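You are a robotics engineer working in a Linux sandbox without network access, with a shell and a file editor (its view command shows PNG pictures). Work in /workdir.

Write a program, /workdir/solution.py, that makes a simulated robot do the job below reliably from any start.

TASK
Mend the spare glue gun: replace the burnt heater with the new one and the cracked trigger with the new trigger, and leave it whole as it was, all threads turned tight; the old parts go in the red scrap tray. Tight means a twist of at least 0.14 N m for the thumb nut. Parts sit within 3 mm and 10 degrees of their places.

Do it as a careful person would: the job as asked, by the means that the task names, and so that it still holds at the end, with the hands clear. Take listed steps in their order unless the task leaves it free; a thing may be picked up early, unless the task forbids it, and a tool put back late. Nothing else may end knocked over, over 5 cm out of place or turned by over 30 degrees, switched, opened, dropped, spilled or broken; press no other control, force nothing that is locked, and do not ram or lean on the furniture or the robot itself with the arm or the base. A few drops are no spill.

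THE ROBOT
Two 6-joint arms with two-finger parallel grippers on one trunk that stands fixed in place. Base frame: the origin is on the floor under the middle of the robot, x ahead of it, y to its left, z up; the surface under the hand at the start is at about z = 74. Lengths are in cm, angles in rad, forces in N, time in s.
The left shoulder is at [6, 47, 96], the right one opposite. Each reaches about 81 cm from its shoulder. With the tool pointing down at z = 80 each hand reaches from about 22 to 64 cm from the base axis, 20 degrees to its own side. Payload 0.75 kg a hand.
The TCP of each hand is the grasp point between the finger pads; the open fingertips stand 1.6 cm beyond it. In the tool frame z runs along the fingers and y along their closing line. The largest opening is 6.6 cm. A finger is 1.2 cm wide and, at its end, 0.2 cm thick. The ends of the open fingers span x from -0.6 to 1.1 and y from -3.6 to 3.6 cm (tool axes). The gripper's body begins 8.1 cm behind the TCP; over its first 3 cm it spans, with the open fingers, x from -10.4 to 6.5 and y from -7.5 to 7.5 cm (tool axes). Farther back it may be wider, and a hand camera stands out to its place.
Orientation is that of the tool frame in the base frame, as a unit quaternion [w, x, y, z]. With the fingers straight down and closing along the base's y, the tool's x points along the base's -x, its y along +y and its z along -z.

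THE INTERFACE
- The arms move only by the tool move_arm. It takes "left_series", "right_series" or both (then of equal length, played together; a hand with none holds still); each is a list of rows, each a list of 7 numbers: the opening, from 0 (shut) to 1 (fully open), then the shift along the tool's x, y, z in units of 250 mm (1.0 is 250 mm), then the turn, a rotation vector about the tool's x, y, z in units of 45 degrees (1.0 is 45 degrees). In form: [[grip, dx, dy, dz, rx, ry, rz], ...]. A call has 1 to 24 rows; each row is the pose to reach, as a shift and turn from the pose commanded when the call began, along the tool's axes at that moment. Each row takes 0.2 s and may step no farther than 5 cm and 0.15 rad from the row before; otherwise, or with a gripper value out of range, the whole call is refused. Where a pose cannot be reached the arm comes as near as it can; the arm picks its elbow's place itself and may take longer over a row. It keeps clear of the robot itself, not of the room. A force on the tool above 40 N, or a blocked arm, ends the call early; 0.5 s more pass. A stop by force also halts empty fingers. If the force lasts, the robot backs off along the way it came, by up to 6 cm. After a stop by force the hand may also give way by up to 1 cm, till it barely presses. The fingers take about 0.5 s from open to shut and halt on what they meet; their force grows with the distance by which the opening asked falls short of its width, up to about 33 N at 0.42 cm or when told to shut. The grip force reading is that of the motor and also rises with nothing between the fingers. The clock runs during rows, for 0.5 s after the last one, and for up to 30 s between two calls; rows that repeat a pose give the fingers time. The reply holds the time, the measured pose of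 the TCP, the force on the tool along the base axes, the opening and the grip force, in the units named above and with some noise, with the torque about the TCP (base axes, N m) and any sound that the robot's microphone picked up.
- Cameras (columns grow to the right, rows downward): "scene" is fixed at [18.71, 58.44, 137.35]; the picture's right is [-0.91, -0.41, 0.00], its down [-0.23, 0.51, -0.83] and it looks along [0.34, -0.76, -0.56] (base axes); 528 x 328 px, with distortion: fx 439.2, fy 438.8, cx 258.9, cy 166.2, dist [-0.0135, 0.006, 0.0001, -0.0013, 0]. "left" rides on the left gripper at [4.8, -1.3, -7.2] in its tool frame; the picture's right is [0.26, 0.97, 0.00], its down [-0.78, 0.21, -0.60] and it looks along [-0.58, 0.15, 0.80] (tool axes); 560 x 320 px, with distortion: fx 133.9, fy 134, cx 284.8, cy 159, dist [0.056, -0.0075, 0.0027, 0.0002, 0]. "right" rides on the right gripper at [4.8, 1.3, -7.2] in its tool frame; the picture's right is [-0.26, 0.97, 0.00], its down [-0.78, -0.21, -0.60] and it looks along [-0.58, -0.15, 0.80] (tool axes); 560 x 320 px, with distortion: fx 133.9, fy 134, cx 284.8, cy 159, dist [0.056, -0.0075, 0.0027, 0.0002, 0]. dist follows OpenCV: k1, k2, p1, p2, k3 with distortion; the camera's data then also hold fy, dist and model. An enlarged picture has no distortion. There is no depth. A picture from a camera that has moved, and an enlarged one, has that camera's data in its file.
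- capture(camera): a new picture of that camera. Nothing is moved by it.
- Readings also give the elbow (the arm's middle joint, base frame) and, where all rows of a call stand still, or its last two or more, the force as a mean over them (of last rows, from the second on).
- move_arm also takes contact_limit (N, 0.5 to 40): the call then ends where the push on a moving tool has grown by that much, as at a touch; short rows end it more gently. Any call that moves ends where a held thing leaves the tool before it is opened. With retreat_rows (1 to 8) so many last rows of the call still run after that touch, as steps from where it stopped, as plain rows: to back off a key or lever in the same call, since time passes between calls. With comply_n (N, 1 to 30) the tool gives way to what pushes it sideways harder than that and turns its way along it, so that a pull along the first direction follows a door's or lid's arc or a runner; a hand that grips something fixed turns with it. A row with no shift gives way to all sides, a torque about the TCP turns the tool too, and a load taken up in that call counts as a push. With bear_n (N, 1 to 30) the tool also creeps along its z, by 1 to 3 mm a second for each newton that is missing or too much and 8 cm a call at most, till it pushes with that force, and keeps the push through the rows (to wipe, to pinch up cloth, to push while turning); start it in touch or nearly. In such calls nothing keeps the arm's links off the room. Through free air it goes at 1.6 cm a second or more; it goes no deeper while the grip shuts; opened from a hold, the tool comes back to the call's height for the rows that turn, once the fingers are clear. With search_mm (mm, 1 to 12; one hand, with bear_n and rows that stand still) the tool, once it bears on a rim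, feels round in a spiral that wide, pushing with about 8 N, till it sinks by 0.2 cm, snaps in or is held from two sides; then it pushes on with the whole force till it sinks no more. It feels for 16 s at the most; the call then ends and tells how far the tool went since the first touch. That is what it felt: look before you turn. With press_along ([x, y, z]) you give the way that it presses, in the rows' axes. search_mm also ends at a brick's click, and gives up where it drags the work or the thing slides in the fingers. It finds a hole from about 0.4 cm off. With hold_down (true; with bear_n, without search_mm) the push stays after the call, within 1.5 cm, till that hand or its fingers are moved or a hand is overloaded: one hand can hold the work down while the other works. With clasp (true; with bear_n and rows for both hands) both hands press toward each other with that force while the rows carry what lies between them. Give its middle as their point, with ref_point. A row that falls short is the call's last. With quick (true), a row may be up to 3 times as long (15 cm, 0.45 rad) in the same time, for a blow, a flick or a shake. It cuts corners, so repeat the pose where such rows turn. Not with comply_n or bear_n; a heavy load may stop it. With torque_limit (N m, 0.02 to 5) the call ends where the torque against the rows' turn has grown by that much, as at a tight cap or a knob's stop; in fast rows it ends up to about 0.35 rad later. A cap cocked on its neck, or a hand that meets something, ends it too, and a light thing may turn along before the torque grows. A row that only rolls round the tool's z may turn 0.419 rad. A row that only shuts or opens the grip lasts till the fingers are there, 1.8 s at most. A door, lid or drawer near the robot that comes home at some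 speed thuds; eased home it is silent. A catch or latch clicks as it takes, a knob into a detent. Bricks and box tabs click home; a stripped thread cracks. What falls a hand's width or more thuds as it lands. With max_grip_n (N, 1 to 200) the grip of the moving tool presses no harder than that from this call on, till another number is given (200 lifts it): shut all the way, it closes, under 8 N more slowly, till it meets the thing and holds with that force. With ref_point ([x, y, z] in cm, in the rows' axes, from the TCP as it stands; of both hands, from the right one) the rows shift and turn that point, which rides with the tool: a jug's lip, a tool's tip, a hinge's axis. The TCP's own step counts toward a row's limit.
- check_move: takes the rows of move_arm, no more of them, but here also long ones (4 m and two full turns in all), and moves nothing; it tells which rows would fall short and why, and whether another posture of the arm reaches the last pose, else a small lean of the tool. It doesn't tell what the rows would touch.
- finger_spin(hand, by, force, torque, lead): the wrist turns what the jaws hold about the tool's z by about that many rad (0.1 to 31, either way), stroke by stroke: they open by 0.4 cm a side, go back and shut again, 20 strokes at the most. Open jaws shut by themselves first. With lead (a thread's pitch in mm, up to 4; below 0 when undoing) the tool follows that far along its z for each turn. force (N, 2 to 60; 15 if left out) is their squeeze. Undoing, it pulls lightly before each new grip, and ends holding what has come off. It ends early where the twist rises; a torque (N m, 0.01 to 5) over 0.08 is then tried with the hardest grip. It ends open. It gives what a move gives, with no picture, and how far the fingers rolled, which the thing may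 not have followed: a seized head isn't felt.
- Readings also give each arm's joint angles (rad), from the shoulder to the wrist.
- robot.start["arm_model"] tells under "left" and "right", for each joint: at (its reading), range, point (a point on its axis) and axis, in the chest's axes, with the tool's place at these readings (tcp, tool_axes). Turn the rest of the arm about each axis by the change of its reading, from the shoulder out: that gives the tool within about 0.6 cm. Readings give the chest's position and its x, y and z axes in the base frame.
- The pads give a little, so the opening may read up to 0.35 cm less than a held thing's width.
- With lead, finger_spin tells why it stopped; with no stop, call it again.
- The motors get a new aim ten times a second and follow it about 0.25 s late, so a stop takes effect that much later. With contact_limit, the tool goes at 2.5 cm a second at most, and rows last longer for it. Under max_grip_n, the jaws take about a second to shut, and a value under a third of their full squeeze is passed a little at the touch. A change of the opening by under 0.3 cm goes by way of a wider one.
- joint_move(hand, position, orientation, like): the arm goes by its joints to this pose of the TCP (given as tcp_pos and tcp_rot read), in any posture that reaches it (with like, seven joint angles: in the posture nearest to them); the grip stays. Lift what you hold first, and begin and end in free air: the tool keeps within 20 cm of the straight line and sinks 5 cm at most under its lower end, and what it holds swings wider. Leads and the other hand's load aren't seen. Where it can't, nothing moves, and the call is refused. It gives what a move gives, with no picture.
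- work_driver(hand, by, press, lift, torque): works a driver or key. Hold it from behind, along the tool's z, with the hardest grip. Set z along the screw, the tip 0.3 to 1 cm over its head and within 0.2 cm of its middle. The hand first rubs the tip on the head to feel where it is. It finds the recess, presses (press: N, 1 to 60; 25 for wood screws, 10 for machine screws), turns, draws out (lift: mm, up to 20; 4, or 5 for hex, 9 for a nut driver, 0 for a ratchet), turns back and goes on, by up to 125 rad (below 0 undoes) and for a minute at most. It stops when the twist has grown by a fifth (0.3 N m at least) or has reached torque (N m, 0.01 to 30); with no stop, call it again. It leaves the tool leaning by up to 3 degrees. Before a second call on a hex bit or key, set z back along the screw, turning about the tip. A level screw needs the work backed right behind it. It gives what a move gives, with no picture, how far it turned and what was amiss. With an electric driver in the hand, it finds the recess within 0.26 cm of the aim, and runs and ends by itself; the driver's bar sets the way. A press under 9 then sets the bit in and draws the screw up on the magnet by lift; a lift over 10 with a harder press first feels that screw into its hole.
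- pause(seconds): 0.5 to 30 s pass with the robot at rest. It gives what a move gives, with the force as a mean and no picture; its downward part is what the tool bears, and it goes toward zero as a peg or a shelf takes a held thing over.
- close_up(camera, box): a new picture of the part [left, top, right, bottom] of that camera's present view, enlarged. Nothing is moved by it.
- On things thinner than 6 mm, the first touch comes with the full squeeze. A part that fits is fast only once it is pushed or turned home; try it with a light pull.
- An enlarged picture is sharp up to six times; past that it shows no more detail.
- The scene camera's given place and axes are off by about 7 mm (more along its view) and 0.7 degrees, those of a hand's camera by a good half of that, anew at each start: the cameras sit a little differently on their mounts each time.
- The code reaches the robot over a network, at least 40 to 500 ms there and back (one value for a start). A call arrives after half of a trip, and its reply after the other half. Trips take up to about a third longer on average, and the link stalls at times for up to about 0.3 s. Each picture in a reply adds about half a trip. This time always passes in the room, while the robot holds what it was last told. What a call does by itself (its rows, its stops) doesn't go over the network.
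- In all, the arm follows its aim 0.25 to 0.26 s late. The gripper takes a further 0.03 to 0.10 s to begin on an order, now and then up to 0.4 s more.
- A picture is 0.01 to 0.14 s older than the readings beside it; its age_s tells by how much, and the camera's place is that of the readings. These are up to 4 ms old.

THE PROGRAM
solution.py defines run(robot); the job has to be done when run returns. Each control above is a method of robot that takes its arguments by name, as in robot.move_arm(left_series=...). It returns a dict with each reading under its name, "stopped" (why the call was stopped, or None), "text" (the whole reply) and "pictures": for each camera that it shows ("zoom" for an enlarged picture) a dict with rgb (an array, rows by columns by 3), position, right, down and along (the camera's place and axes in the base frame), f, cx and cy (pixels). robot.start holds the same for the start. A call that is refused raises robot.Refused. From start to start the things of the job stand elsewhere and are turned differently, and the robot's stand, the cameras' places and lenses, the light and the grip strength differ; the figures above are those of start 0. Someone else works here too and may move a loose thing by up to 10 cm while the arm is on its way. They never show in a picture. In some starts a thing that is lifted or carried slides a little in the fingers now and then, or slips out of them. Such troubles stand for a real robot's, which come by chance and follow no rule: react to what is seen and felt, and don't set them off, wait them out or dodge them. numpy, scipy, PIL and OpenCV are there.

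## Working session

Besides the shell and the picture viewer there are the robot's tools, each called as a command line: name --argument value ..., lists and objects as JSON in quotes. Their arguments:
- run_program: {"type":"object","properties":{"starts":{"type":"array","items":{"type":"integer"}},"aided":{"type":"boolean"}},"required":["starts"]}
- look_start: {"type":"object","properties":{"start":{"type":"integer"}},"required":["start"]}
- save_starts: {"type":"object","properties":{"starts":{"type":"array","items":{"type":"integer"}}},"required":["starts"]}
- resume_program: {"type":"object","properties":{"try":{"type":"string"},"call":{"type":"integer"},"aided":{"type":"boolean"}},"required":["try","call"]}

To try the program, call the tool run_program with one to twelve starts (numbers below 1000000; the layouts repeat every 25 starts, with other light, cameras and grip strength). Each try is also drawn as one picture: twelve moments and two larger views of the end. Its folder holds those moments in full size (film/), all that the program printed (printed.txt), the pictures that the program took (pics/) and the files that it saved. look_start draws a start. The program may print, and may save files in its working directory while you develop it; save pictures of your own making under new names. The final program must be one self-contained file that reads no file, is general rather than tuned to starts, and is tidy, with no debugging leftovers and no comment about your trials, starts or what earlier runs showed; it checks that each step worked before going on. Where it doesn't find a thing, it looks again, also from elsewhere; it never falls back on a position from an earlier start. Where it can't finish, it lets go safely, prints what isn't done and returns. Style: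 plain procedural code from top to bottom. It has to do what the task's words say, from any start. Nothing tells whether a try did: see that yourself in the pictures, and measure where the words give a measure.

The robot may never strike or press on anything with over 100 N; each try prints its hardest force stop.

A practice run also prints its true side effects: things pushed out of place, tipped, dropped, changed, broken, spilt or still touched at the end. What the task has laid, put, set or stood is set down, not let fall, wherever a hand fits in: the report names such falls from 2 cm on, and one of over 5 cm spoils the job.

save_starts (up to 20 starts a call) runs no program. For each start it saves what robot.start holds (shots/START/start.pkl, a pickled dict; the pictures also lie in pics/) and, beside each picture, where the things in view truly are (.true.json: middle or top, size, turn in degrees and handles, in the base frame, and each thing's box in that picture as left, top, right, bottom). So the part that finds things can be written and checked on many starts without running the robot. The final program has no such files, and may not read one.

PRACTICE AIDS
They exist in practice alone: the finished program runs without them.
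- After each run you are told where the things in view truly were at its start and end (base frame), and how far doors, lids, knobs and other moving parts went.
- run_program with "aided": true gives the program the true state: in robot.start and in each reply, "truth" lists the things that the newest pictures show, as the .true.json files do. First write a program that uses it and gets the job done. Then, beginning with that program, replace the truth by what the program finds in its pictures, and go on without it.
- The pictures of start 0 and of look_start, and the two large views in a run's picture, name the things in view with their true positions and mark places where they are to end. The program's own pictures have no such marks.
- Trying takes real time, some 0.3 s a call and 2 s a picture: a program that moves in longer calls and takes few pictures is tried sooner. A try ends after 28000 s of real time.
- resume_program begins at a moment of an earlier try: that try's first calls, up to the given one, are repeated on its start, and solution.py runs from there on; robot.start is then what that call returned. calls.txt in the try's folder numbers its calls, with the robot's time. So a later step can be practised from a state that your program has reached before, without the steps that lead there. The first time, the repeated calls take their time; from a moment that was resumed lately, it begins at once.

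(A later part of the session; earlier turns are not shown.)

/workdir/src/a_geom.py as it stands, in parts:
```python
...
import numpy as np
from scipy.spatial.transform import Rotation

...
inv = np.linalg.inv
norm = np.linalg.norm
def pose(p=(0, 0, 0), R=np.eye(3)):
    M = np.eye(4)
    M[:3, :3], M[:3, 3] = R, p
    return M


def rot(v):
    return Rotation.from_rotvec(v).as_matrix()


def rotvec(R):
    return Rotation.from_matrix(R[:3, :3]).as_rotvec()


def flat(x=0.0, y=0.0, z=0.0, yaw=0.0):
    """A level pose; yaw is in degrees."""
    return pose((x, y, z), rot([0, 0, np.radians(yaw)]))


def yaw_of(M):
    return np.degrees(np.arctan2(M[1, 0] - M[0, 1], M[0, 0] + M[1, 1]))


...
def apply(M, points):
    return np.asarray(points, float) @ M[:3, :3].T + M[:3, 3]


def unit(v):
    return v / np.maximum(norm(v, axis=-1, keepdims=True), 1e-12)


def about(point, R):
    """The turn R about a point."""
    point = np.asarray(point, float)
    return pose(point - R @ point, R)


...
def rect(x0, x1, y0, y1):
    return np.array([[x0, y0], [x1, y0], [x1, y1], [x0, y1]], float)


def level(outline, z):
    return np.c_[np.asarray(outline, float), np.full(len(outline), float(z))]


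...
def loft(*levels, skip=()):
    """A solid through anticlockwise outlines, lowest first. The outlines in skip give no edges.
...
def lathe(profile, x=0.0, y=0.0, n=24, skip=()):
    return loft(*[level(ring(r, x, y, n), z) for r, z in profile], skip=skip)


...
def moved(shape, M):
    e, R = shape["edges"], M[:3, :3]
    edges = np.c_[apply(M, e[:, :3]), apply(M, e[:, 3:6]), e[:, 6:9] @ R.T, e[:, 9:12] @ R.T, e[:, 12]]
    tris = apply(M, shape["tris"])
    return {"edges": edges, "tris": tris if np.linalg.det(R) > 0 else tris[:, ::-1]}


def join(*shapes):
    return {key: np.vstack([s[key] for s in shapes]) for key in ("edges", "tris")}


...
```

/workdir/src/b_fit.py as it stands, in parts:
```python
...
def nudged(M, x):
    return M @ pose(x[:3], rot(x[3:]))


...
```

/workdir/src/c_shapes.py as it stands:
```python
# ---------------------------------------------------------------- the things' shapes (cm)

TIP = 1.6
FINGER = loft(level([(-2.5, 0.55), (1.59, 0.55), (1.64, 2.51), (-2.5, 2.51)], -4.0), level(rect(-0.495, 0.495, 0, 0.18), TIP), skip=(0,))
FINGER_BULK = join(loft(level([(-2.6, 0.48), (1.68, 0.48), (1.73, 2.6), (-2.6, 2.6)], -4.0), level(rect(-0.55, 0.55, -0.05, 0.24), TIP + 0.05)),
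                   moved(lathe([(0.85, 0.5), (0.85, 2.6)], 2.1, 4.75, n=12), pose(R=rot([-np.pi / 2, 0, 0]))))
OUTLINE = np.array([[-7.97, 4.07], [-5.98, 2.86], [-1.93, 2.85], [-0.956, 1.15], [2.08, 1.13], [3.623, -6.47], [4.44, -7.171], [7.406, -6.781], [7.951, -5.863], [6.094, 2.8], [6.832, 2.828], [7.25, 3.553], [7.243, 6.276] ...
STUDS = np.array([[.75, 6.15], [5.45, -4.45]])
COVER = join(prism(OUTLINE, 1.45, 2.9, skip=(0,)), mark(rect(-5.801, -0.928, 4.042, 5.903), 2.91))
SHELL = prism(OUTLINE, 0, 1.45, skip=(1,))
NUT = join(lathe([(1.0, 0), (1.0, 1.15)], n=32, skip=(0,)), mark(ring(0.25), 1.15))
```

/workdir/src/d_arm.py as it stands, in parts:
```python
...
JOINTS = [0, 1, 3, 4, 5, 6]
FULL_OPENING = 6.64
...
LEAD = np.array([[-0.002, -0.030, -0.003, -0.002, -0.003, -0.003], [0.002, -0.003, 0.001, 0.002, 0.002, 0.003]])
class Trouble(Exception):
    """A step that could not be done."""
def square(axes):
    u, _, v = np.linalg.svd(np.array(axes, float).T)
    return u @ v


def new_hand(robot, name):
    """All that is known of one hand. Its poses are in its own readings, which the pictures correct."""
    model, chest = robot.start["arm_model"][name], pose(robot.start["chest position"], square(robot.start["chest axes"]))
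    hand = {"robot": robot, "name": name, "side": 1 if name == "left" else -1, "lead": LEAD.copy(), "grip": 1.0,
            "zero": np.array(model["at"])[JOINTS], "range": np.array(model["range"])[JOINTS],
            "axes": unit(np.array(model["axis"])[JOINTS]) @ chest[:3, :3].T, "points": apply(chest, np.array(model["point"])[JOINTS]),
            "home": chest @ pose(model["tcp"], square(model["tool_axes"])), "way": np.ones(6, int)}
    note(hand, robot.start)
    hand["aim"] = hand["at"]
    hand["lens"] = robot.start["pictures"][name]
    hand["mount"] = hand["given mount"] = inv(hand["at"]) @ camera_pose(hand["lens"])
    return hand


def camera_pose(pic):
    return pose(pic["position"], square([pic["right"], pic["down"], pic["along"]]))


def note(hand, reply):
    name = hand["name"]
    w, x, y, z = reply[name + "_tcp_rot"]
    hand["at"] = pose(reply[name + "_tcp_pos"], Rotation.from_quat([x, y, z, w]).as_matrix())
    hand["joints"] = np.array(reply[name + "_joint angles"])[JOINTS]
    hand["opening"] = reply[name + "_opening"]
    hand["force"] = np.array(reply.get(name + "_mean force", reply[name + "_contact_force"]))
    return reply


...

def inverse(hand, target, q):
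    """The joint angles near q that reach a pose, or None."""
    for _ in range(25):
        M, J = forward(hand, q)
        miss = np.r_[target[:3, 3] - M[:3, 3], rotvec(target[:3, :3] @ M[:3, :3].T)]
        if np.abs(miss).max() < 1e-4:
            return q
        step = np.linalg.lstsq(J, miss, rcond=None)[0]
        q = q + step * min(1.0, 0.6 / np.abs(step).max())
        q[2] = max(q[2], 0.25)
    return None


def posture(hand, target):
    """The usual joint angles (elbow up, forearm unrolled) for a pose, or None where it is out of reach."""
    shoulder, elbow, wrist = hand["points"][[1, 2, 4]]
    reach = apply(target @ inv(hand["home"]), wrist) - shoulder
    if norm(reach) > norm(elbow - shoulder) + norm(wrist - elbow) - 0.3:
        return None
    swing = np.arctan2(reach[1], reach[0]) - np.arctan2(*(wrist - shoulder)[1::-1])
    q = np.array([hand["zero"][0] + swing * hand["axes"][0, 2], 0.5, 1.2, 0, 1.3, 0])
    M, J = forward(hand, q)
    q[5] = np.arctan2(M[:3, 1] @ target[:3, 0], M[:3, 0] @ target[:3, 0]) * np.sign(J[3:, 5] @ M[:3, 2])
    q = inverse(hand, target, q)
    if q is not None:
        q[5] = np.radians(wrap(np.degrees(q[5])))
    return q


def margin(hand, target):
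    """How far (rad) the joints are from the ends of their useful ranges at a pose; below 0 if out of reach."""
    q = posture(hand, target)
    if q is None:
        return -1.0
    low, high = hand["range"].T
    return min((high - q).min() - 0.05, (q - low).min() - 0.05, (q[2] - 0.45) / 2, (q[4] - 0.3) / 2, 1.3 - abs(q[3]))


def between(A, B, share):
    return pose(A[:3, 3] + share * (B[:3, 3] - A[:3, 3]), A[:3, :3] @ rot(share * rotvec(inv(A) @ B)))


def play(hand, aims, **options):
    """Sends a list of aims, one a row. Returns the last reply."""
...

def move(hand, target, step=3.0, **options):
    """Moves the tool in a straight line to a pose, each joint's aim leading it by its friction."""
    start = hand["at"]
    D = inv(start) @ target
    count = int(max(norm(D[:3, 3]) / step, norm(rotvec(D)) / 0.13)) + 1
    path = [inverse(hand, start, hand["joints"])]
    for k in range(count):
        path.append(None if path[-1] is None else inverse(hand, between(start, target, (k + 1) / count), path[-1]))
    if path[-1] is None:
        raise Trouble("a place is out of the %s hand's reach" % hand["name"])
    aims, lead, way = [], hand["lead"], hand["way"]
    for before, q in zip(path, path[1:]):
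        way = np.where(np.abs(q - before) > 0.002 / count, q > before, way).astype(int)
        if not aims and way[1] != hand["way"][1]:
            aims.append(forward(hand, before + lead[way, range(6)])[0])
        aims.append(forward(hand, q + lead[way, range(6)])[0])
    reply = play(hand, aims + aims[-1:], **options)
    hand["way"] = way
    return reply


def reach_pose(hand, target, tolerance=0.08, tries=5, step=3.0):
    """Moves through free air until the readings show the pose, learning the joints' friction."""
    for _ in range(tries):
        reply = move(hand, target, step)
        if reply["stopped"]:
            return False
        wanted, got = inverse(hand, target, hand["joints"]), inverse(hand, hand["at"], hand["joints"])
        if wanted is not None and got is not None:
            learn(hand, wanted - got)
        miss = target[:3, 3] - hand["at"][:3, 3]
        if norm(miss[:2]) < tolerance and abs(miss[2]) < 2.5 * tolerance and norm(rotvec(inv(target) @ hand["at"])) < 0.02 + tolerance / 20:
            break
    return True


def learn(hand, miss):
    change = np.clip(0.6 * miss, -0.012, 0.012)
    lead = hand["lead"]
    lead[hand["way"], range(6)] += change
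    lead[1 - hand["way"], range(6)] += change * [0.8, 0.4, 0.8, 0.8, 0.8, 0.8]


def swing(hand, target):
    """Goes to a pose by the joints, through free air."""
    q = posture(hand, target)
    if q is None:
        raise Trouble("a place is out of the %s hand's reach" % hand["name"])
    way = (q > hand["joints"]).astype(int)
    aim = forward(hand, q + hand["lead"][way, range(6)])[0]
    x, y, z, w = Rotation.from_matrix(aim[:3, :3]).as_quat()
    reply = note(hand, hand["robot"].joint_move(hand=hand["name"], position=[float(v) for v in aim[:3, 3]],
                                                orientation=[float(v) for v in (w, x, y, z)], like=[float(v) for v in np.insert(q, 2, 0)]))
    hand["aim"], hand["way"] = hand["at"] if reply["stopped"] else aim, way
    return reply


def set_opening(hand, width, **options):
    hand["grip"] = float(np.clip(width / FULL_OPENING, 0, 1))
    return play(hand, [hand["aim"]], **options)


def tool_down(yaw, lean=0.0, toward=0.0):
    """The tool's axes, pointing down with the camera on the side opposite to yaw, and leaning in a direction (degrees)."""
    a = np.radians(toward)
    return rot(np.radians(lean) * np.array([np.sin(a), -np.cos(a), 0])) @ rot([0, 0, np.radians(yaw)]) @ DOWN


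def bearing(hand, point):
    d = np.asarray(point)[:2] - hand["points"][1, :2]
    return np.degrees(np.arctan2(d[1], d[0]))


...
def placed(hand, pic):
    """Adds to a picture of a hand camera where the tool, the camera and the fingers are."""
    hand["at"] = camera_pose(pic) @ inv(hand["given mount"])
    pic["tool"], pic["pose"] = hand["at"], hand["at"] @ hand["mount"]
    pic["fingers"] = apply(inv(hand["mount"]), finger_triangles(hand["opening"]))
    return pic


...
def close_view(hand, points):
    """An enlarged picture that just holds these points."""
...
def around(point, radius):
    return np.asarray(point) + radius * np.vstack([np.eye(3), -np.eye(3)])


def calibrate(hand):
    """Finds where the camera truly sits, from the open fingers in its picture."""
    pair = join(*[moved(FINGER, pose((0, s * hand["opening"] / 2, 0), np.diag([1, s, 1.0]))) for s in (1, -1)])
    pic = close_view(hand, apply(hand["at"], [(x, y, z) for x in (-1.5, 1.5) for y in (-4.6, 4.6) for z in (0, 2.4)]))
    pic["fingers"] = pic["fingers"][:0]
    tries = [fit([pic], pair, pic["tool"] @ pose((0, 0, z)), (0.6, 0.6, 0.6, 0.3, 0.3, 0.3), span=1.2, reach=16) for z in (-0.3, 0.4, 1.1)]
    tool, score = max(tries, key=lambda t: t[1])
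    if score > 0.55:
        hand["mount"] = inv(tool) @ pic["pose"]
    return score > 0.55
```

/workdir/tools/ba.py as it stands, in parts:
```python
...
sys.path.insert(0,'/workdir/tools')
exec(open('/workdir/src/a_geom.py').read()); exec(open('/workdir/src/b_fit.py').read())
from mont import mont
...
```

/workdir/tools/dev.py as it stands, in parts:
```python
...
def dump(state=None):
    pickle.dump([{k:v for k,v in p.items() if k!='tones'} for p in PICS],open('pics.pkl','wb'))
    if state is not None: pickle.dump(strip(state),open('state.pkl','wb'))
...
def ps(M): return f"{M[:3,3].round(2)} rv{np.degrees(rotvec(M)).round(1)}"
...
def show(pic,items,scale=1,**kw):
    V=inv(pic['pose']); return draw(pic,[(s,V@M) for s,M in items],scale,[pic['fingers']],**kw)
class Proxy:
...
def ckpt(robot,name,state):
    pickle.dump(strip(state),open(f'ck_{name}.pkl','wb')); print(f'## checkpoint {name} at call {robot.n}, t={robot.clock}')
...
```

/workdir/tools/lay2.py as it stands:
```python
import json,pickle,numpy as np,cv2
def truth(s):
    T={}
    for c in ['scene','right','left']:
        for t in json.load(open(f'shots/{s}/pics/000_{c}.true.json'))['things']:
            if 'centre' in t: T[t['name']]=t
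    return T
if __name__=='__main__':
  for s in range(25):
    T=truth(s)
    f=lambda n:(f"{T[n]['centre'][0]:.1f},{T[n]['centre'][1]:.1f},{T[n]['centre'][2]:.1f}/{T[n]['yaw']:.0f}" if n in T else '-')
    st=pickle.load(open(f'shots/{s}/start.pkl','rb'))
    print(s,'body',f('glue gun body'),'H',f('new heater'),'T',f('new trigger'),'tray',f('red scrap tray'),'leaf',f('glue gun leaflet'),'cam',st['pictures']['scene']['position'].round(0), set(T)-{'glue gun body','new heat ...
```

```bash
cd /workdir && python3 - <<'E'
import sys; sys.path.insert(0,'tools')
from lay2 import *
for s in range(25):
    T=truth(s); b=T['beige project board']; g=T['glue gun body']
    a=np.radians(b['yaw']); d=np.array(g['centre'][:2])-b['centre'][:2]
    print(s,b['centre'],b['size'],b['yaw'],'gun in board',np.round([d@[np.cos(a),np.sin(a)],d@[-np.sin(a),np.cos(a)]],2), T.get('red scrap tray',{}).get('size'), T.get('new heater',{}).get('tilt'),T.get('new trigger',{}).get('tilt'))
E
```

```text
0 [40.5, 0.0, 75.0] [74.0, 32.0, 2.1] -90.0 gun in board [0.8 2.7] [13.0, 12.5, 2.5] 0 0
1 [40.5, 0.0, 75.0] [74.0, 32.0, 2.1] -90.0 gun in board [0.8 2.7] [13.0, 12.5, 2.5] 0 0
2 [40.5, 0.0, 75.0] [74.0, 32.0, 2.1] -90.0 gun in board [0.7 2.8] [13.0, 12.5, 2.5] 0 0
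3 [40.5, 0.0, 75.0] [74.0, 32.0, 2.1] -90.0 gun in board [0.7 2.8] [13.0, 12.5, 2.5] 0 0
4 [40.5, -5.0, 75.0] [74.0, 32.0, 2.1] -90.0 gun in board [0.8 2.7] [13.0, 12.5, 2.5] 0 0
5 [45.5, -5.0, 75.0] [74.0, 32.0, 2.1] -90.0 gun in board [0.8 2.7] [13.0, 12.5, 2.5] 0 0
6 [40.5, -5.0, 75.0] [74.0, 32.0, 2.1] -90.0 gun in board [0.7 2.8] [13.0, 12.5, 2.5] 0 0
7 [40.5, 0.0, 75.0] [74.0, 32.0, 2.1] -90.0 gun in board [0.8 2.7] [13.0, 12.5, 2.5] 0 0
8 [40.5, 0.0, 75.0] [74.0, 32.0, 2.1] -90.0 gun in board [0.8 2.7] [13.0, 12.5, 2.5] 0 90
9 [35.7, 7.4, 75.0] [74.0, 32.0, 2.1] -45.0 gun in board [0.78 2.76] [13.0, 12.5, 2.5] 0 0
10 [40.5, 0.0, 75.0] [74.0, 32.0, 2.1] -90.0 gun in board [0.8 2.7] [13.0, 12.5, 2.5] 0 0
11 [30.5, -5.0, 75.0] [74.0, 32.0, 2.1] -90.0 gun in board [0.8 2.7] [13.0, 12.5, 2.5] 0 0
12 [40.5, 0.0, 75.0] [74.0, 32.0, 2.1] -90.0 gun in board [0.8 2.7] [13.0, 12.5, 2.5] 0 28
13 [40.5, 0.0, 75.0] [74.0, 32.0, 2.1] -90.0 gun in board [0.8 2.7] [13.0, 12.5, 2.5] 0 0
14 [35.5, 0.0, 75.0] [74.0, 32.0, 2.1] -90.0 gun in board [0.8 2.7] [13.0, 12.5, 2.5] 0 0
15 [40.5, 0.0, 75.0] [74.0, 32.0, 2.1] -90.0 gun in board [0.7 2.8] [13.0, 12.5, 2.5] 0 0
16 [40.5, 0.0, 75.0] [74.0, 32.0, 2.1] -90.0 gun in board [0.8 2.7] [13.0, 12.5, 2.5] 0 0
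17 [40.5, -5.0, 75.0] [74.0, 32.0, 2.1] -90.0 gun in board [0.8 2.7] [13.0, 12.5, 2.5] 0 0
18 [40.5, 0.0, 75.0] [74.0, 32.0, 2.1] -90.0 gun in board [0.8 2.7] [13.0, 12.5, 2.5] 0 0
19 [40.5, 0.0, 75.0] [74.0, 32.0, 2.1] -90.0 gun in board [0.8 2.7] [13.0, 12.5, 2.5] 0 0
20 [40.5, 0.0, 75.0] [74.0, 32.0, 2.1] -90.0 gun in board [0.8 2.7] [13.0, 12.5, 2.5] 30 0
21 [40.5, 0.0, 75.0] [74.0, 32.0, 2.1] -90.0 gun in board [0.8 2.7] [13.0, 12.5, 2.5] 0 0
22 [40.5, 0.0, 75.0] [74.0, 32.0, 2.1] -90.0 gun in board [0.8 2.7] [13.0, 12.5, 2.5] 0 0
23 [40.5, 0.0, 75.0] [74.0, 32.0, 2.1] -90.0 gun in board [0.8 2.7] [13.0, 12.5, 2.5] 0 0
24 [40.5, 0.0, 75.0] [74.0, 32.0, 2.1] -90.0 gun in board [0.7 2.8] [13.0, 12.5, 2.5] 0 0
```

View /workdir/view/scenes.png

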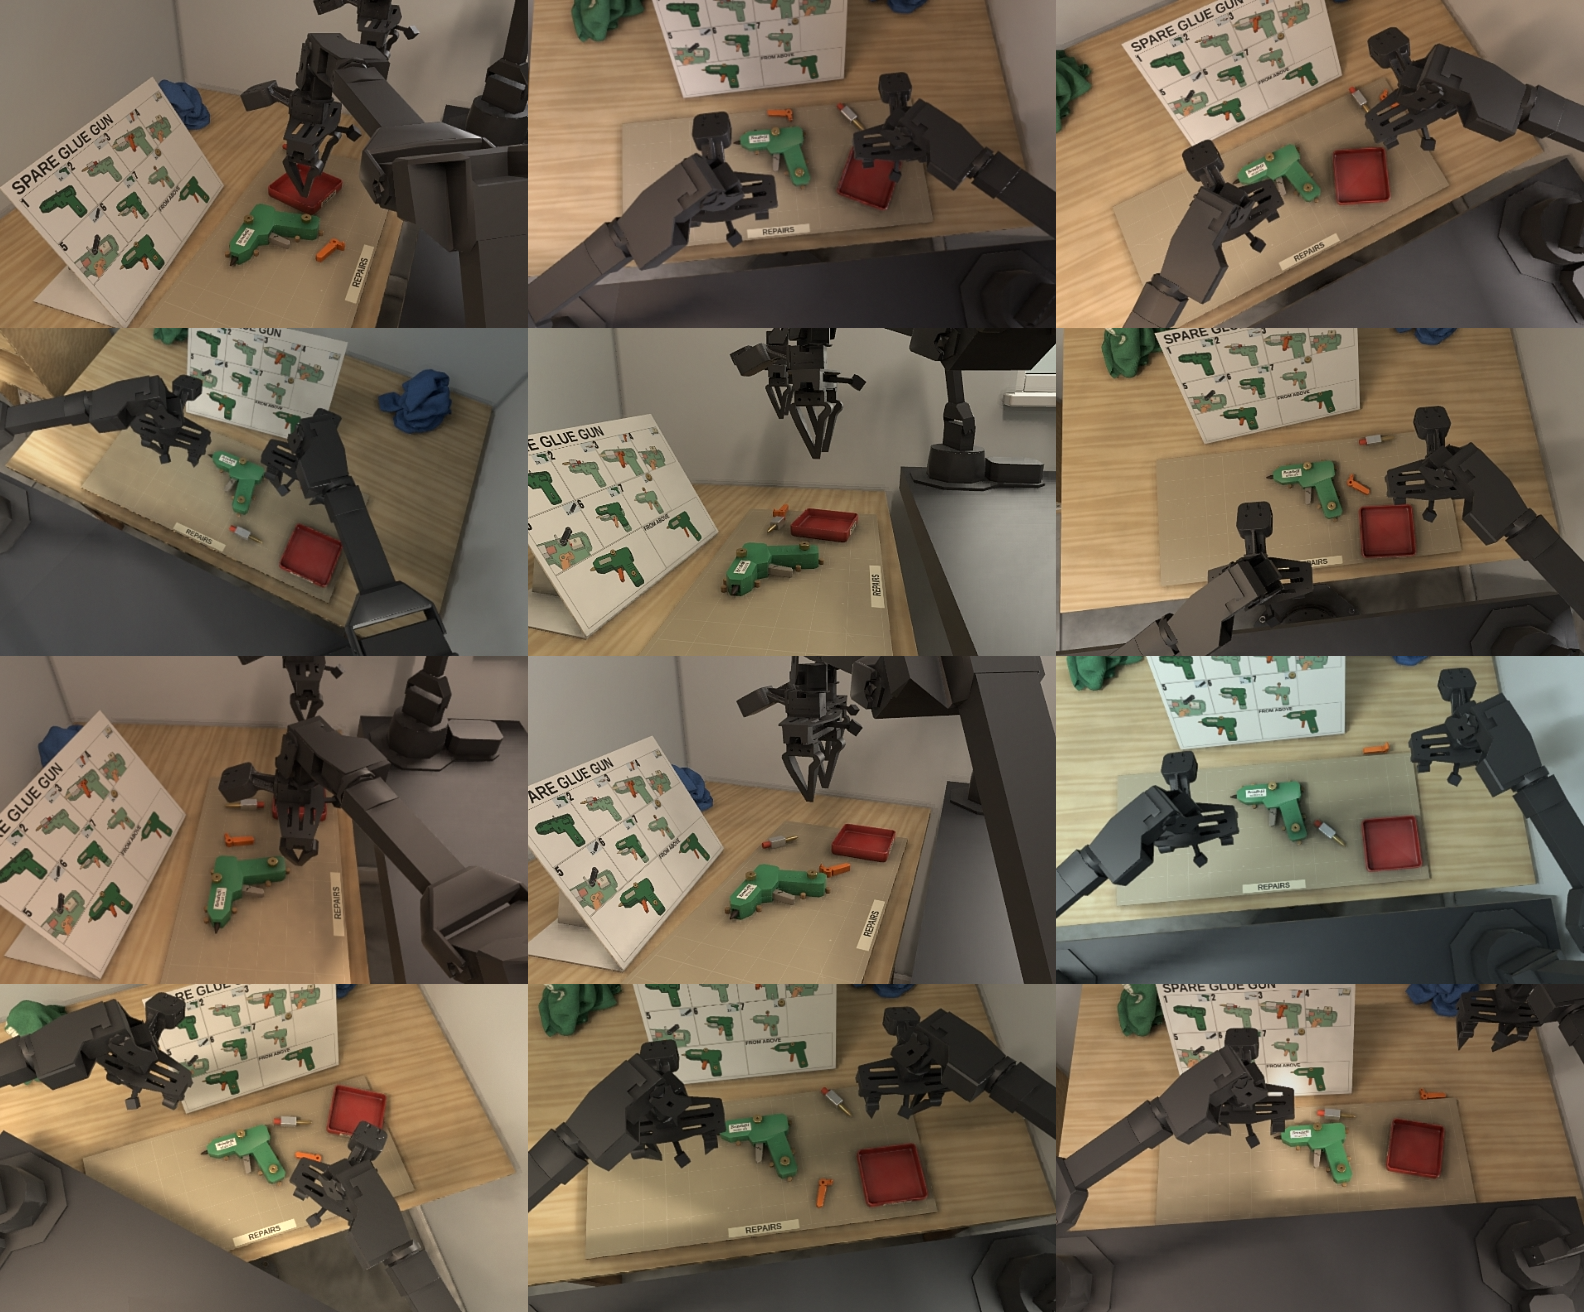

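```bash
cd /workdir && python3 - <<'E'
import re
s=open('src/c_shapes.py').read()
s=s.replace('''FINGER = loft(level([(-2.5, 0.55), (1.59, 0.55), (1.64, 2.51), (-2.5, 2.51)], -4.0), level(rect(-0.495, 0.495, 0, 0.18), TIP), skip=(0,))
FINGER_BULK = join(loft(level([(-2.6, 0.48), (1.68, 0.48), (1.73, 2.6), (-2.6, 2.6)], -4.0), level(rect(-0.55, 0.55, -0.05, 0.24), TIP + 0.05)),
                   moved(lathe([(0.85, 0.5), (0.85, 2.6)], 2.1, 4.75, n=12), pose(R=rot([-np.pi / 2, 0, 0]))))''',
'''PAD = 0.34
FINGER = loft(level([(-2.16, 0.55), (1.93, 0.55), (1.98, 2.51), (-2.16, 2.51)], -4.0), level(rect(-0.155, 0.835, 0, 0.18), TIP), skip=(0,))
FINGER_BULK = join(loft(level([(-2.26, 0.48), (2.02, 0.48), (2.07, 2.6), (-2.26, 2.6)], -4.0), level(rect(-0.21, 0.89, -0.05, 0.24), TIP + 0.05)),
                   moved(lathe([(0.85, 0.5), (0.85, 2.6)], 2.44, 4.75, n=12), pose(R=rot([-np.pi / 2, 0, 0]))))''')
s+='''NUT_SEAT = 2.92
GUN = join(COVER, SHELL, *[moved(NUT, pose((*stud, NUT_SEAT))) for stud in STUDS])
'''
open('src/c_shapes.py','w').write(s.replace('\n\n\nNUT_SEAT','\nNUT_SEAT').replace('\n\nNUT_SEAT','\nNUT_SEAT'))

s=open('src/a_geom.py').read()
s=s.replace("from scipy.spatial.transform import Rotation","from scipy.optimize import least_squares\nfrom scipy.spatial.transform import Rotation")
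open('src/a_geom.py','w').write(s)

s=open('src/d_arm.py').read()
a=s.index('def new_hand'); b=s.index('def camera_pose')
s=s[:a]+'''def new_hand(robot, name):
    """All that is known of one hand. Its joints and its pose are the readings, corrected by what the pictures show."""
    model, chest = robot.start["arm_model"][name], pose(robot.start["chest position"], square(robot.start["chest axes"]))
    hand = {"robot": robot, "name": name, "side": 1 if name == "left" else -1, "lead": LEAD.copy(), "grip": 1.0,
            "zero": np.array(model["at"])[JOINTS], "range": np.array(model["range"])[JOINTS],
            "axes": unit(np.array(model["axis"])[JOINTS]) @ chest[:3, :3].T, "points": apply(chest, np.array(model["point"])[JOINTS]),
            "home": chest @ pose(model["tcp"], square(model["tool_axes"])), "way": np.ones(6, int),
            "offsets": np.zeros(6), "base": np.eye(4), "trued": False}
    note(hand, robot.start)
    hand["aim"] = hand["read"]
    hand["lens"] = robot.start["pictures"][name]
    hand["mount"] = hand["given mount"] = inv(hand["read"]) @ camera_pose(hand["lens"])
    return hand


'''+s[b:]
a=s.index('def note'); b=s.index('def inverse')
s=s[:a]+'''def locate(hand, read):
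    q = inverse(hand, hand["base"] @ read, hand["angles"])
    hand["read"], hand["joints"] = read, (hand["angles"] if q is None else q) + hand["offsets"]
    hand["at"] = forward(hand, hand["joints"])[0]


def note(hand, reply):
    name = hand["name"]
    w, x, y, z = reply[name + "_tcp_rot"]
    hand["angles"] = np.array(reply[name + "_joint angles"])[JOINTS]
    hand["opening"] = reply[name + "_opening"]
    locate(hand, pose(reply[name + "_tcp_pos"], Rotation.from_quat([x, y, z, w]).as_matrix()))
    return reply


def forward(hand, q):
    """The tool's pose at these joint angles, and its rates of change with them."""
    M, lines = hand["base"], []
    for axis, point, R in zip(hand["axes"], hand["points"], rot(hand["axes"] * (q - hand["zero"])[:, None])):
        lines.append((M[:3, :3] @ axis, M[:3, :3] @ point + M[:3, 3]))
        M = M @ about(point, R)
    M = M @ hand["home"]
    axes, points = np.array(lines).transpose(1, 0, 2)
    return M, np.c_[np.cross(axes, M[:3, 3] - points), axes].T


def aim_for(hand, q, way):
    """The pose to command so that the joints, turning these ways, come to rest at q."""
    return inv(hand["base"]) @ forward(hand, q - hand["offsets"] + hand["lead"][way, range(6)])[0]


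'''+s[b:]
s=s.replace('reach = apply(target @ inv(hand["home"]), wrist) - shoulder','reach = apply(inv(hand["base"]) @ target @ inv(hand["home"]), wrist) - shoulder')
s=s.replace('''    low, high = hand["range"].T
    return min((high - q).min() - 0.05, (q - low).min() - 0.05, (q[2] - 0.45) / 2, (q[4] - 0.3) / 2, 1.3 - abs(q[3]))''',
'''    (low, high), q = hand["range"].T, q - hand["offsets"]
    return min((high - q).min() - 0.05, (q - low).min() - 0.05, (q[2] - 0.45) / 2, (q[4] - 0.3) / 2, 1.3 - abs(q[3]))''')
s=s.replace('''            hand["aim"] = hand["at"]
            break''','''            hand["aim"] = hand["read"]
            break''')
a=s.index('def move'); b=s.index('def reach_pose')
s=s[:a]+'''def follow(hand, poses, bearing_down=False, **options):
    """Moves the tool through poses, each joint's aim leading it by its friction. Bearing down, the shoulder never lifts."""
    path = [hand["joints"]]
    for M in poses:
        path.append(inverse(hand, M, path[-1]))
        if path[-1] is None:
            raise Trouble("a place is out of the %s hand's reach" % hand["name"])
    aims, way = [], hand["way"]
    for before, q in zip(path, path[1:]):
        way = np.where(np.abs(q - before) > 0.002 / len(poses), q > before, way).astype(int)
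        way[1] |= bearing_down
        if not aims and way[1] != hand["way"][1]:
            aims.append(aim_for(hand, before, way))
        aims.append(aim_for(hand, q, way))
    reply = play(hand, aims + aims[-1:], **options)
    hand["way"] = way
    return reply


def move(hand, target, step=3.0, **options):
    """Moves the tool in a straight line to a pose."""
    D = inv(hand["at"]) @ target
    count = int(max(norm(D[:3, 3]) / step, norm(rotvec(D)) / 0.13)) + 1
    return follow(hand, [between(hand["at"], target, (k + 1) / count) for k in range(count)], **options)


'''+s[b:]
s=s.replace('''        wanted, got = inverse(hand, target, hand["joints"]), inverse(hand, hand["at"], hand["joints"])
        if wanted is not None and got is not None:
            learn(hand, wanted - got)''','''        wanted = inverse(hand, target, hand["joints"])
        if wanted is not None:
            learn(hand, wanted - hand["joints"])''')
s=s.replace('''    aim = forward(hand, q + hand["lead"][way, range(6)])[0]
''','''    aim = aim_for(hand, q, way)
''')
s=s.replace('hand["aim"], hand["way"] = hand["at"] if reply["stopped"] else aim, way','hand["aim"], hand["way"] = hand["read"] if reply["stopped"] else aim, way')
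s=s.replace('''    hand["at"] = camera_pose(pic) @ inv(hand["given mount"])
    pic["tool"], pic["pose"] = hand["at"], hand["at"] @ hand["mount"]''','''    locate(hand, camera_pose(pic) @ inv(hand["given mount"]))
    pic["tool"], pic["pose"] = hand["at"], hand["at"] @ hand["mount"]''')
s=s.replace('def calibrate(hand):','def find_mount(hand):')
s=s.rstrip()+'''


def true_up(hand, views, guess):
    """Finds the joints' offsets and the camera's place from views (joint angles, pose in the camera's axes) of one level thing.

    Returns the thing's pose and how far the views still disagree (cm)."""
    def misses(x):
        thing, mount = inv(flat(*x[12:])), nudged(np.eye(4), x[6:12]) @ hand["mount"]
        gaps = [thing @ forward(hand, q + x[:6])[0] @ mount @ seen for q, seen in views]
        gaps = [np.r_[D[:3, 3] / 0.04, rotvec(D) / 0.003] for D in gaps]
        return np.r_[np.concatenate(gaps), x[:6] / [0.002, 0.05, 0.05, 0.05, 0.05, 0.05], x[6:12] / [0.05, 0.03, 0.15, 0.005, 0.005, 0.005]]

    result = least_squares(misses, np.r_[np.zeros(12), guess[:3, 3], yaw_of(guess)], x_scale="jac", loss="soft_l1", f_scale=2.0)
    hand["offsets"] = hand["offsets"] + result.x[:6]
    hand["mount"] = nudged(np.eye(4), result.x[6:12]) @ hand["mount"]
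    locate(hand, hand["read"])
    return flat(*result.x[12:]), 0.04 * np.sqrt(np.mean(result.fun[:6 * len(views)] ** 2))
'''
open('src/d_arm.py','w').write(s)
E
cat > src/e_job.py <<'E'
# ---------------------------------------------------------------- looking at the gun

def heading(degrees):
    return np.array([np.cos(np.radians(degrees)), np.sin(np.radians(degrees)), 0])


def distance(hand, point):
    return norm((np.asarray(point) - hand["points"][1])[:2])


def study_gun(hand, job):
    """Looks at the gun from several sides and corrects the hand's readings by what it sees."""
    G, views = job["gun"], []
    way = bearing(hand, G[:3, 3])
    middle = G[:3, 3] + heading(way) * min(0, 55 - distance(hand, G[:3, 3]))
    for out, up, yaw, lean in ((0, 14, 0, 0), (0, 14, 120, 0), (4, 10, 50, 20), (4, 10, -50, 20), (0, 14, -120, 0), (0, 9, 0, 0)):
        target = pose(middle + out * heading(way) + (0, 0, up), tool_down(way + yaw, lean, way))
        if margin(hand, target) < 0:
            continue
        swing(hand, target)
        if not views and not find_mount(hand):
            raise Trouble("the %s camera doesn't show the fingers" % hand["name"])
        pic = close_view(hand, apply(G, level(OUTLINE, 2)))
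        seen, score = fit([pic], job["gun shape"], G, (1, 1, 1, 3, 3, 3), 2.0, 6)
        seen, score = fit([pic], job["gun shape"], seen, (1, 1, 1, 3, 3, 3), 0.4, 1)
        print("   view", ps(seen), round(score, 2))
        if score > 0.6:
            G = seen
            views.append((hand["joints"], inv(pic["pose"]) @ seen))
    if len(views) < 3:
        raise Trouble("the %s camera doesn't show the gun well" % hand["name"])
    G, spread = true_up(hand, views, G)
    print("   trued", ps(G), spread, np.degrees(hand["offsets"]).round(2), ps(hand["mount"]))
    if any(other["trued"] for other in job["hands"]):
        hand["base"] = job["gun"] @ inv(G)
        locate(hand, hand["read"])
    else:
        job["gun"] = G
    hand["trued"] = True


# ---------------------------------------------------------------- thumb nuts

def nut_grip(foot, yaw, lean):
    """The tool's pose on a nut whose underside is at this point."""
    return pose(foot + np.array([0, 0, 0.3 + 0.3 * np.sin(np.radians(lean))]), tool_down(yaw, lean, yaw)) @ pose((-0.5 if lean else 0, 0, -TIP))


def nut_stroke(hand, foot):
    """The least lean with which the hand can turn a nut there, and how far it turns to either side (degrees)."""
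    for lean, sweep in ((0, 150), (10, 75), (15, 70), (20, 65), (25, 60), (25, 50), (30, 45), (30, 35)):
        if all(margin(hand, nut_grip(foot, bearing(hand, foot) + turn, lean)) > 0 for turn in (-sweep, sweep)):
            return lean, sweep
    return None


def turn_about(hand, point, angle, lean, rise=0.0, **options):
    """Turns the tool about the upright line through a point (degrees, anticlockwise from above)."""
    if not lean:
        return play(hand, [hand["aim"] @ flat(yaw=-angle * k / 6) for k in range(1, 7)], **options)
    shares = np.arange(1, 1 + int(abs(angle) / 7.5) + 1) / (int(abs(angle) / 7.5) + 1)
    return follow(hand, [pose((0, 0, rise * min(1, 4 * s))) @ about(point, rot([0, 0, np.radians(angle * s)])) @ hand["at"] for s in shares], **options)


def see_nut(hand, job, stud, height):
    """Looks at the gun round a stud. Returns the height of the nut on it, and how well the nut was seen."""
    G = job["gun"]
    nut = pose((*stud, height))
    pic = close_view(hand, around(apply(G, nut[:3, 3]), 4.5))
    seen, score = fit([pic], join(COVER, SHELL), G, (0.3, 0.3, 0.1, 0.3, 0.3, 0.5), 0.4, 0, [(NUT, G @ nut)])
    if score > 0.6:
        job["gun"] = G = seen
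    nut, nut_score = fit([pic], NUT, G @ nut, (0.02, 0.02, 0.3, 0.1, 0.1, 0.1), reach=14)
    print("   gun", ps(seen), round(score, 2), "nut", (inv(G) @ nut)[:3, 3], round(nut_score, 2))
    return (inv(G) @ nut)[2, 3], nut_score
E
cat > solution.py <<'E'
exec(open('/workdir/tools/dev.py').read())
def run(robot):
    robot=Proxy(robot)
    H={n:new_hand(robot,n) for n in('left','right')}
    L,R=H['left'],H['right']
    b=[t for t in robot.start['truth'] if t['name']=='glue gun body'][0]
    job={'hands':[L,R],'gun':flat(*b['centre'][:2],75.2,b['yaw']),'gun shape':GUN,'H':H}
    try:
        swing(L,pose([25,25,100],tool_down(0)))
        study_gun(R,job); ckpt(robot,'trued',job)
        hand=R; stud=STUDS[0]; z=NUT_SEAT
        foot=apply(job['gun'],(*stud,z)); lean,sweep=nut_stroke(hand,foot); az=bearing(hand,foot); print(lean,sweep)
        hand['grip']=3.2/FULL_OPENING
        reach_pose(hand,pose((0,0,2.5))@nut_grip(foot,az-sweep,lean),.15,3)
        z,_=see_nut(hand,job,stud,z)
        for i in range(8):
            t=time.time()
            foot=apply(job['gun'],(*stud,z)); T=nut_grip(foot,az-sweep,lean)
            reach_pose(hand,T,.12,3,step=.7); 
            z,_=see_nut(hand,job,stud,z); foot=apply(job['gun'],(*stud,z))
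            err=lambda yaw:(hand['at'][:3,3]-nut_grip(foot,yaw,lean)[:3,3]).round(2)
            print(i,'err',err(az-sweep)); ckpt(robot,f's{i}',job)
            set_opening(hand,0,max_grip_n=20); o=hand['opening']; e1=err(az-sweep)
            r=turn_about(hand,foot,2*sweep,lean,bearing_down=True)
            print('   open',o,hand['opening'],e1,err(az+sweep),r['right_contact_force'],r['right_moment'])
            see_nut(hand,dict(job),stud,z)
            set_opening(hand,3.2)
            turn_about(hand,foot,-2*sweep,lean,rise=.15); print('   back',err(az-sweep),'real',time.time()-t,robot.clock)
    finally: dump()
E
python3 -c "exec(open('/workdir/tools/dev.py').read())"
```

```text
(no output)
```

run_program --starts '[0]' --aided true

```text
start 0: the program ran to its end; ended at 123 s after 76 calls; force stops 0; side effects: none; picture: runs/012_start0/film.png
truly, at the start (base frame, cm): new heater middle [50.4, -33.0, 76.2], turned -21.0 degrees; new trigger middle [32.3, -2.1, 76.2], turned 169.0 degrees; glue gun cover middle [43.2, -0.7, 77.3], turned -90.0 degrees; thumb nut middle [49.4, -1.5, 78.7], turned -90.0 degrees; thumb nut middle [38.8, -6.2, 78.7], turned -90.0 degrees; burnt heater middle [48.2, 4.4, 76.5], turned -90.0 degrees; cracked trigger middle [43.2, -1.6, 76.4], turned -90.0 degrees; red scrap tray top [43.3, -18.9, 75.6], turned 75.0 degrees; beige project board middle [40.5, 0.0, 75.0], turned -90.0 degrees; glue gun body middle [43.2, -0.8, 77.1], turned -90.0 degrees; red scrap tray middle [43.3, -18.9, 76.4], turned -105.0 degrees; glue gun leaflet middle [70.0, 6.9, 87.3], turned -85.0 degrees
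truly, at the end (base frame, cm): new heater middle [50.4, -33.0, 76.2], turned -21.0 degrees; new trigger middle [32.3, -2.1, 76.2], turned 169.0 degrees; glue gun cover middle [43.3, -0.6, 77.3], turned -90.0 degrees; thumb nut middle [49.5, -1.3, 78.9], turned -155.0 degrees; thumb nut middle [38.9, -6.1, 78.7], turned -90.0 degrees; burnt heater middle [48.2, 4.6, 76.5], turned -90.0 degrees; cracked trigger middle [43.3, -1.6, 76.4], turned -88.0 degrees; red scrap tray top [43.3, -18.9, 75.6], turned 75.0 degrees; glue gun body middle [43.3, -0.6, 77.1], turned -90.0 degrees; beige project board middle [40.5, 0.0, 75.0], turned -90.0 degrees; red scrap tray middle [43.3, -18.9, 76.4], turned -105.0 degrees; glue gun leaflet middle [70.0, 6.9, 87.3], turned -85.0 degrees
.13  0.07 -0.21] [-0.2   0.33 -0.1 ] [-6.2, -4.4, 1.7] [0.05, -0.16, -0.04]
   gun [43.69 -1.17 75.15] rv[  0.    0.2 -90.1] 0.92 nut [0.749 6.146 2.912] 0.62
   back [-0.22 -0.17  0.12] real 54.72223877906799 48.8
   gun [43.72 -1.13 75.08] rv[ -0.    0.2 -90.5] 0.86 nut [0.77  6.146 2.969] 0.7
2 err [ 0.02 -0.06 -0.02]
## checkpoint s2 at call 35, t=49.7
   open 1.91 1.85 [0.13 0.01 0.02] [-0.12  0.18  0.03] [-5.9, -3.8, 0.5] [0.08, -0.18, -0.04]
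   gun [43.79 -1.19 75.19] rv[ -0.    0.1 -90.1] 0.91 nut [0.748 6.145 2.955] 0.61
   back [-0.11 -0.04  0.06] real 57.835983991622925 60.9
   gun [43.73 -1.16 75.09] rv[ -0.    0.4 -90.6] 0.84 nut [0.769 6.146 3.   ] 0.69
3 err [ 0.04  0.14 -0.09]
## checkpoint s3 at call 42, t=61.8
   open 1.9 1.9 [ 0.02  0.1  -0.02] [-0.08  0.13  0.04] [-6.3, -3.5, 0.1] [0.03, -0.16, -0.06]
   gun [43.78 -1.19 75.19] rv[ -0.1   0.2 -89.9] 0.92 nut [0.749 6.146 2.981] 0.54
   back [-0.3   0.04  0.13] real 54.30757761001587 73.1
   gun [43.75 -1.15 75.12] rv[ -0.    0.4 -90.4] 0.84 nut [0.762 6.152 3.028] 0.72
4 err [ 0.02  0.03 -0.07]
## checkpoint s4 at call 49, t=74.1
   open 1.8 1.8 [ 0.02  0.02 -0.11] [-0.06  0.09 -0.03] [-6.7, -5.3, 1.8] [0.08, -0.18, -0.07]
   gun [43.8  -1.14 75.19] rv[ -0.1   0.3 -90. ] 0.92 nut [0.749 6.148 2.993] 0.65
   back [-0.24 -0.12  0.05] real 46.57021403312683 85.3
   gun [43.77 -1.12 75.1 ] rv[ -0.    0.3 -90.5] 0.87 nut [0.776 6.145 3.051] 0.71
5 err [-0.02 -0.03 -0.04]
## checkpoint s5 at call 56, t=86.3
   open 1.89 1.76 [-0.04  0.02 -0.03] [-0.09  0.11  0.  ] [-5.7, -3.3, -0.5] [0.09, -0.17, -0.08]
   gun [43.79 -1.22 75.19] rv[ -0.1   0.1 -90.2] 0.94 nut [0.747 6.145 3.047] 0.59
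   back [-0.11 -0.17  0.27] real 40.37395882606506 97.7
   gun [43.76 -1.19 75.09] rv[  0.    0.2 -90.8] 0.86 nut [0.771 6.148 3.08 ] 0.7
6 err [-0.04  0.04  0.  ]
## checkpoint s6 at call 63, t=98.6
   open 1.88 1.79 [-0.06  0.12  0.01] [-0.22  0.18  0.  ] [-5.5, -2.7, -1.1] [0.11, -0.19, -0.05]
   gun [43.68 -1.22 75.2 ] rv[ -0.    0.1 -90.1] 0.91 nut [0.749 6.147 3.075] 0.62
   back [-0.32 -0.03  0.  ] real 42.385948181152344 109.7
   gun [43.68 -1.21 75.08] rv[  0.    0.2 -90.6] 0.89 nut [0.768 6.151 3.112] 0.72
7 err [ 0.11  0.06 -0.1 ]
## checkpoint s7 at call 71, t=111.6
   open 1.86 1.86 [ 0.13  0.11 -0.28] [-0.1   0.16 -0.2 ] [-4.8, -4.0, 1.5] [0.08, -0.18, -0.08]
   gun [43.7  -1.09 75.13] rv[  0.1   0.1 -90.4] 0.93 nut [0.749 6.137 3.086] 0.62
   back [ 0.16  0.07 -0.19] real 50.765053272247314 122.9
```

```bash
cd /workdir; head -30 runs/012_start0/printed.txt; ls -la --time-style=full-iso runs/012_start0/pics | head -40; ls -la --time-style=full-iso runs/012_start0; nproc; uptime
```

```text
   view [43.03 -0.73 75.3 ] rv[ -0.    1.6 -91.7] 0.9
   view [43.17 -0.76 75.35] rv[ -0.    1.3 -91.6] 0.85
   view [43.18 -0.9  75.31] rv[ -0.2   1.6 -92. ] 0.87
   view [43.11 -0.81 75.27] rv[  0.1   2.2 -91.9] 0.88
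   view [43.09 -0.61 75.31] rv[  0.    1.6 -91.7] 0.88
   view [43.15 -0.86 75.3 ] rv[ -0.1   1.7 -91.9] 0.9
   trued [43.69 -1.18 75.11] rv[ -0.   -0.  -90.8] 0.017905804088433376 [-0.    0.37 -0.37 -1.44  0.17 -0.65] [ 4.86  1.41 -7.91] rv[-25.9 -33.6 101. ]
## checkpoint trued at call 14, t=17.3
25 60
   gun [43.72 -1.11 75.06] rv[  0.1  -0.1 -90.7] 0.85 nut [0.771 6.149 2.91 ] 0.72
   gun [43.76 -1.12 75.08] rv[  0.    0.1 -90.7] 0.84 nut [0.763 6.15  2.918] 0.7
0 err [-0.06 -0.05 -0.25]
## checkpoint s0 at call 20, t=24.8
   open 1.84 1.77 [-0.12  0.03 -0.18] [-0.13  0.08 -0.1 ] [-6.0, -4.8, 0.4] [0.08, -0.21, -0.07]
   gun [43.76 -1.14 75.15] rv[  0.1   0.1 -90. ] 0.92 nut [0.75  6.143 2.892] 0.65
   back [-0.13  0.05  0.07] real 43.57291054725647 35.7
   gun [43.72 -1.17 75.08] rv[ -0.    0.3 -90.5] 0.84 nut [0.768 6.148 2.942] 0.71
1 err [ 0.06  0.16 -0.12]
## checkpoint s1 at call 28, t=37.6
   open 1.89 1.8 [ 0.13  0.07 -0.21] [-0.2   0.33 -0.1 ] [-6.2, -4.4, 1.7] [0.05, -0.16, -0.04]
   gun [43.69 -1.17 75.15] rv[  0.    0.2 -90.1] 0.92 nut [0.749 6.146 2.912] 0.62
   back [-0.22 -0.17  0.12] real 54.72223877906799 48.8
   gun [43.72 -1.13 75.08] rv[ -0.    0.2 -90.5] 0.86 nut [0.77  6.146 2.969] 0.7
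2 err [ 0.02 -0.06 -0.02]
## checkpoint s2 at call 35, t=49.7
   open 1.91 1.85 [0.13 0.01 0.02] [-0.12  0.18  0.03] [-5.9, -3.8, 0.5] [0.08, -0.18, -0.04]
   gun [43.79 -1.19 75.19] rv[ -0.    0.1 -90.1] 0.91 nut [0.748 6.145 2.955] 0.61
   back [-0.11 -0.04  0.06] real 57.835983991622925 60.9
   gun [43.73 -1.16 75.09] rv[ -0.    0.4 -90.6] 0.84 nut [0.769 6.146 3.   ] 0.69
3 err [ 0.04  0.14 -0.09]
total 5676
drwxr-xr-x 2 agent agent   4096 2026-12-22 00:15:01.220044657 +0000 .
drwxr-xr-x 4 agent agent   4096 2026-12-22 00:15:31.524317628 +0000 ..
-rw-r--r-- 1 agent agent    269 1970-01-01 00:00:00.000000000 +0000 000_left.json
-rw-r--r-- 1 agent agent 218130 1970-01-01 00:00:00.000000000 +0000 000_left.png
-rw-r--r-- 1 agent agent    273 1970-01-01 00:00:00.000000000 +0000 000_right.json
-rw-r--r-- 1 agent agent 207991 1970-01-01 00:00:00.000000000 +0000 000_right.png
-rw-r--r-- 1 agent agent    274 1970-01-01 00:00:00.000000000 +0000 000_scene.json
-rw-r--r-- 1 agent agent 235761 1970-01-01 00:00:00.000000000 +0000 000_scene.png
-rw-r--r-- 1 agent agent    194 1970-01-01 00:00:00.000000000 +0000 003_zoom.json
-rw-r--r-- 1 agent agent 212685 1970-01-01 00:00:00.000000000 +0000 003_zoom.png
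-rw-r--r-- 1 agent agent    194 1970-01-01 00:00:00.000000000 +0000 004_zoom.json
-rw-r--r-- 1 agent agent 215052 1970-01-01 00:00:00.000000000 +0000 004_zoom.png
-rw-r--r-- 1 agent agent    195 1970-01-01 00:00:00.000000000 +0000 007_zoom.json
-rw-r--r-- 1 agent agent 208550 1970-01-01 00:00:00.000000000 +0000 007_zoom.png
-rw-r--r-- 1 agent agent    197 1970-01-01 00:00:00.000000000 +0000 009_zoom.json
-rw-r--r-- 1 agent agent 209656 1970-01-01 00:00:00.000000000 +0000 009_zoom.png
-rw-r--r-- 1 agent agent    193 1970-01-01 00:00:00.000000000 +0000 012_zoom.json
-rw-r--r-- 1 agent agent 213737 1970-01-01 00:00:00.000000000 +0000 012_zoom.png
-rw-r--r-- 1 agent agent    196 1970-01-01 00:00:00.000000000 +0000 014_zoom.json
-rw-r--r-- 1 agent agent 215308 1970-01-01 00:00:00.000000000 +0000 014_zoom.png
-rw-r--r-- 1 agent agent    194 1970-01-01 00:00:00.000000000 +0000 017_zoom.json
-rw-r--r-- 1 agent agent 212337 1970-01-01 00:00:00.000000000 +0000 017_zoom.png
-rw-r--r-- 1 agent agent    195 1970-01-01 00:00:00.000000000 +0000 022_zoom.json
-rw-r--r-- 1 agent agent 215252 1970-01-01 00:00:00.000000000 +0000 022_zoom.png
-rw-r--r-- 1 agent agent    192 1970-01-01 00:00:00.000000000 +0000 024_zoom.json
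-rw-r--r-- 1 agent agent 210734 1970-01-01 00:00:00.000000000 +0000 024_zoom.png
-rw-r--r-- 1 agent agent    197 1970-01-01 00:00:00.000000000 +0000 028_zoom.json
-rw-r--r-- 1 agent agent 198522 1970-01-01 00:00:00.000000000 +0000 028_zoom.png
-rw-r--r-- 1 agent agent    195 1970-01-01 00:00:00.000000000 +0000 034_zoom.json
-rw-r--r-- 1 agent agent 210615 1970-01-01 00:00:00.000000000 +0000 034_zoom.png
-rw-r--r-- 1 agent agent    196 1970-01-01 00:00:00.000000000 +0000 038_zoom.json
-rw-r--r-- 1 agent agent 198161 1970-01-01 00:00:00.000000000 +0000 038_zoom.png
-rw-r--r-- 1 agent agent    195 1970-01-01 00:00:00.000000000 +0000 043_zoom.json
-rw-r--r-- 1 agent agent 210282 1970-01-01 00:00:00.000000000 +0000 043_zoom.png
-rw-r--r-- 1 agent agent    197 1970-01-01 00:00:00.000000000 +0000 047_zoom.json
-rw-r--r-- 1 agent agent 199680 1970-01-01 00:00:00.000000000 +0000 047_zoom.png
-rw-r--r-- 1 agent agent    194 1970-01-01 00:00:00.000000000 +0000 052_zoom.json
-rw-r--r-- 1 agent agent 208727 1970-01-01 00:00:00.000000000 +0000 052_zoom.png
-rw-r--r-- 1 agent agent    197 1970-01-01 00:00:00.000000000 +0000 056_zoom.json
total 23992
drwxr-xr-x  4 agent agent     4096 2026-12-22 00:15:31.524317628 +0000 .
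drwxr-xr-x 14 agent agent     4096 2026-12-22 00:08:03.960305573 +0000 ..
-rw-r--r--  1 agent agent     1454 1970-01-01 00:00:00.000000000 +0000 calls.txt
-rw-r--r--  1 agent agent  1133311 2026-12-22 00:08:51.589218361 +0000 ck_s0.pkl
-rw-r--r--  1 agent agent  1133311 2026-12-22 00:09:34.854815654 +0000 ck_s1.pkl
-rw-r--r--  1 agent agent  1133311 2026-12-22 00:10:28.424609039 +0000 ck_s2.pkl
-rw-r--r--  1 agent agent  1133311 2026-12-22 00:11:27.324705954 +0000 ck_s3.pkl
-rw-r--r--  1 agent agent  1133311 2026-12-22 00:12:21.998243827 +0000 ck_s4.pkl
-rw-r--r--  1 agent agent  1133311 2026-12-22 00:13:06.840313731 +0000 ck_s5.pkl
-rw-r--r--  1 agent agent  1133311 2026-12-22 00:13:47.779568690 +0000 ck_s6.pkl
-rw-r--r--  1 agent agent  1133311 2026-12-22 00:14:32.599074096 +0000 ck_s7.pkl
-rw-r--r--  1 agent agent  1133311 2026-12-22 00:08:39.020182009 +0000 ck_trued.pkl
drwxr-xr-x  2 agent agent     4096 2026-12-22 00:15:31.504317627 +0000 film
-rw-r--r--  1 agent agent  1301237 1970-01-01 00:00:00.000000000 +0000 film.png
drwxr-xr-x  2 agent agent     4096 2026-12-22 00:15:01.220044657 +0000 pics
-rw-r--r--  1 agent agent 13025142 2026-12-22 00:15:17.296317244 +0000 pics.pkl
-rw-r--r--  1 agent agent     3653 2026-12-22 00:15:17.268317244 +0000 printed.txt
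-rw-r--r--  1 agent agent     1622 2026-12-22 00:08:03.971576384 +0000 solution.py
2
 00:15:44 up  1:33,  0 users,  load average: 0.03, 0.05, 0.04
```

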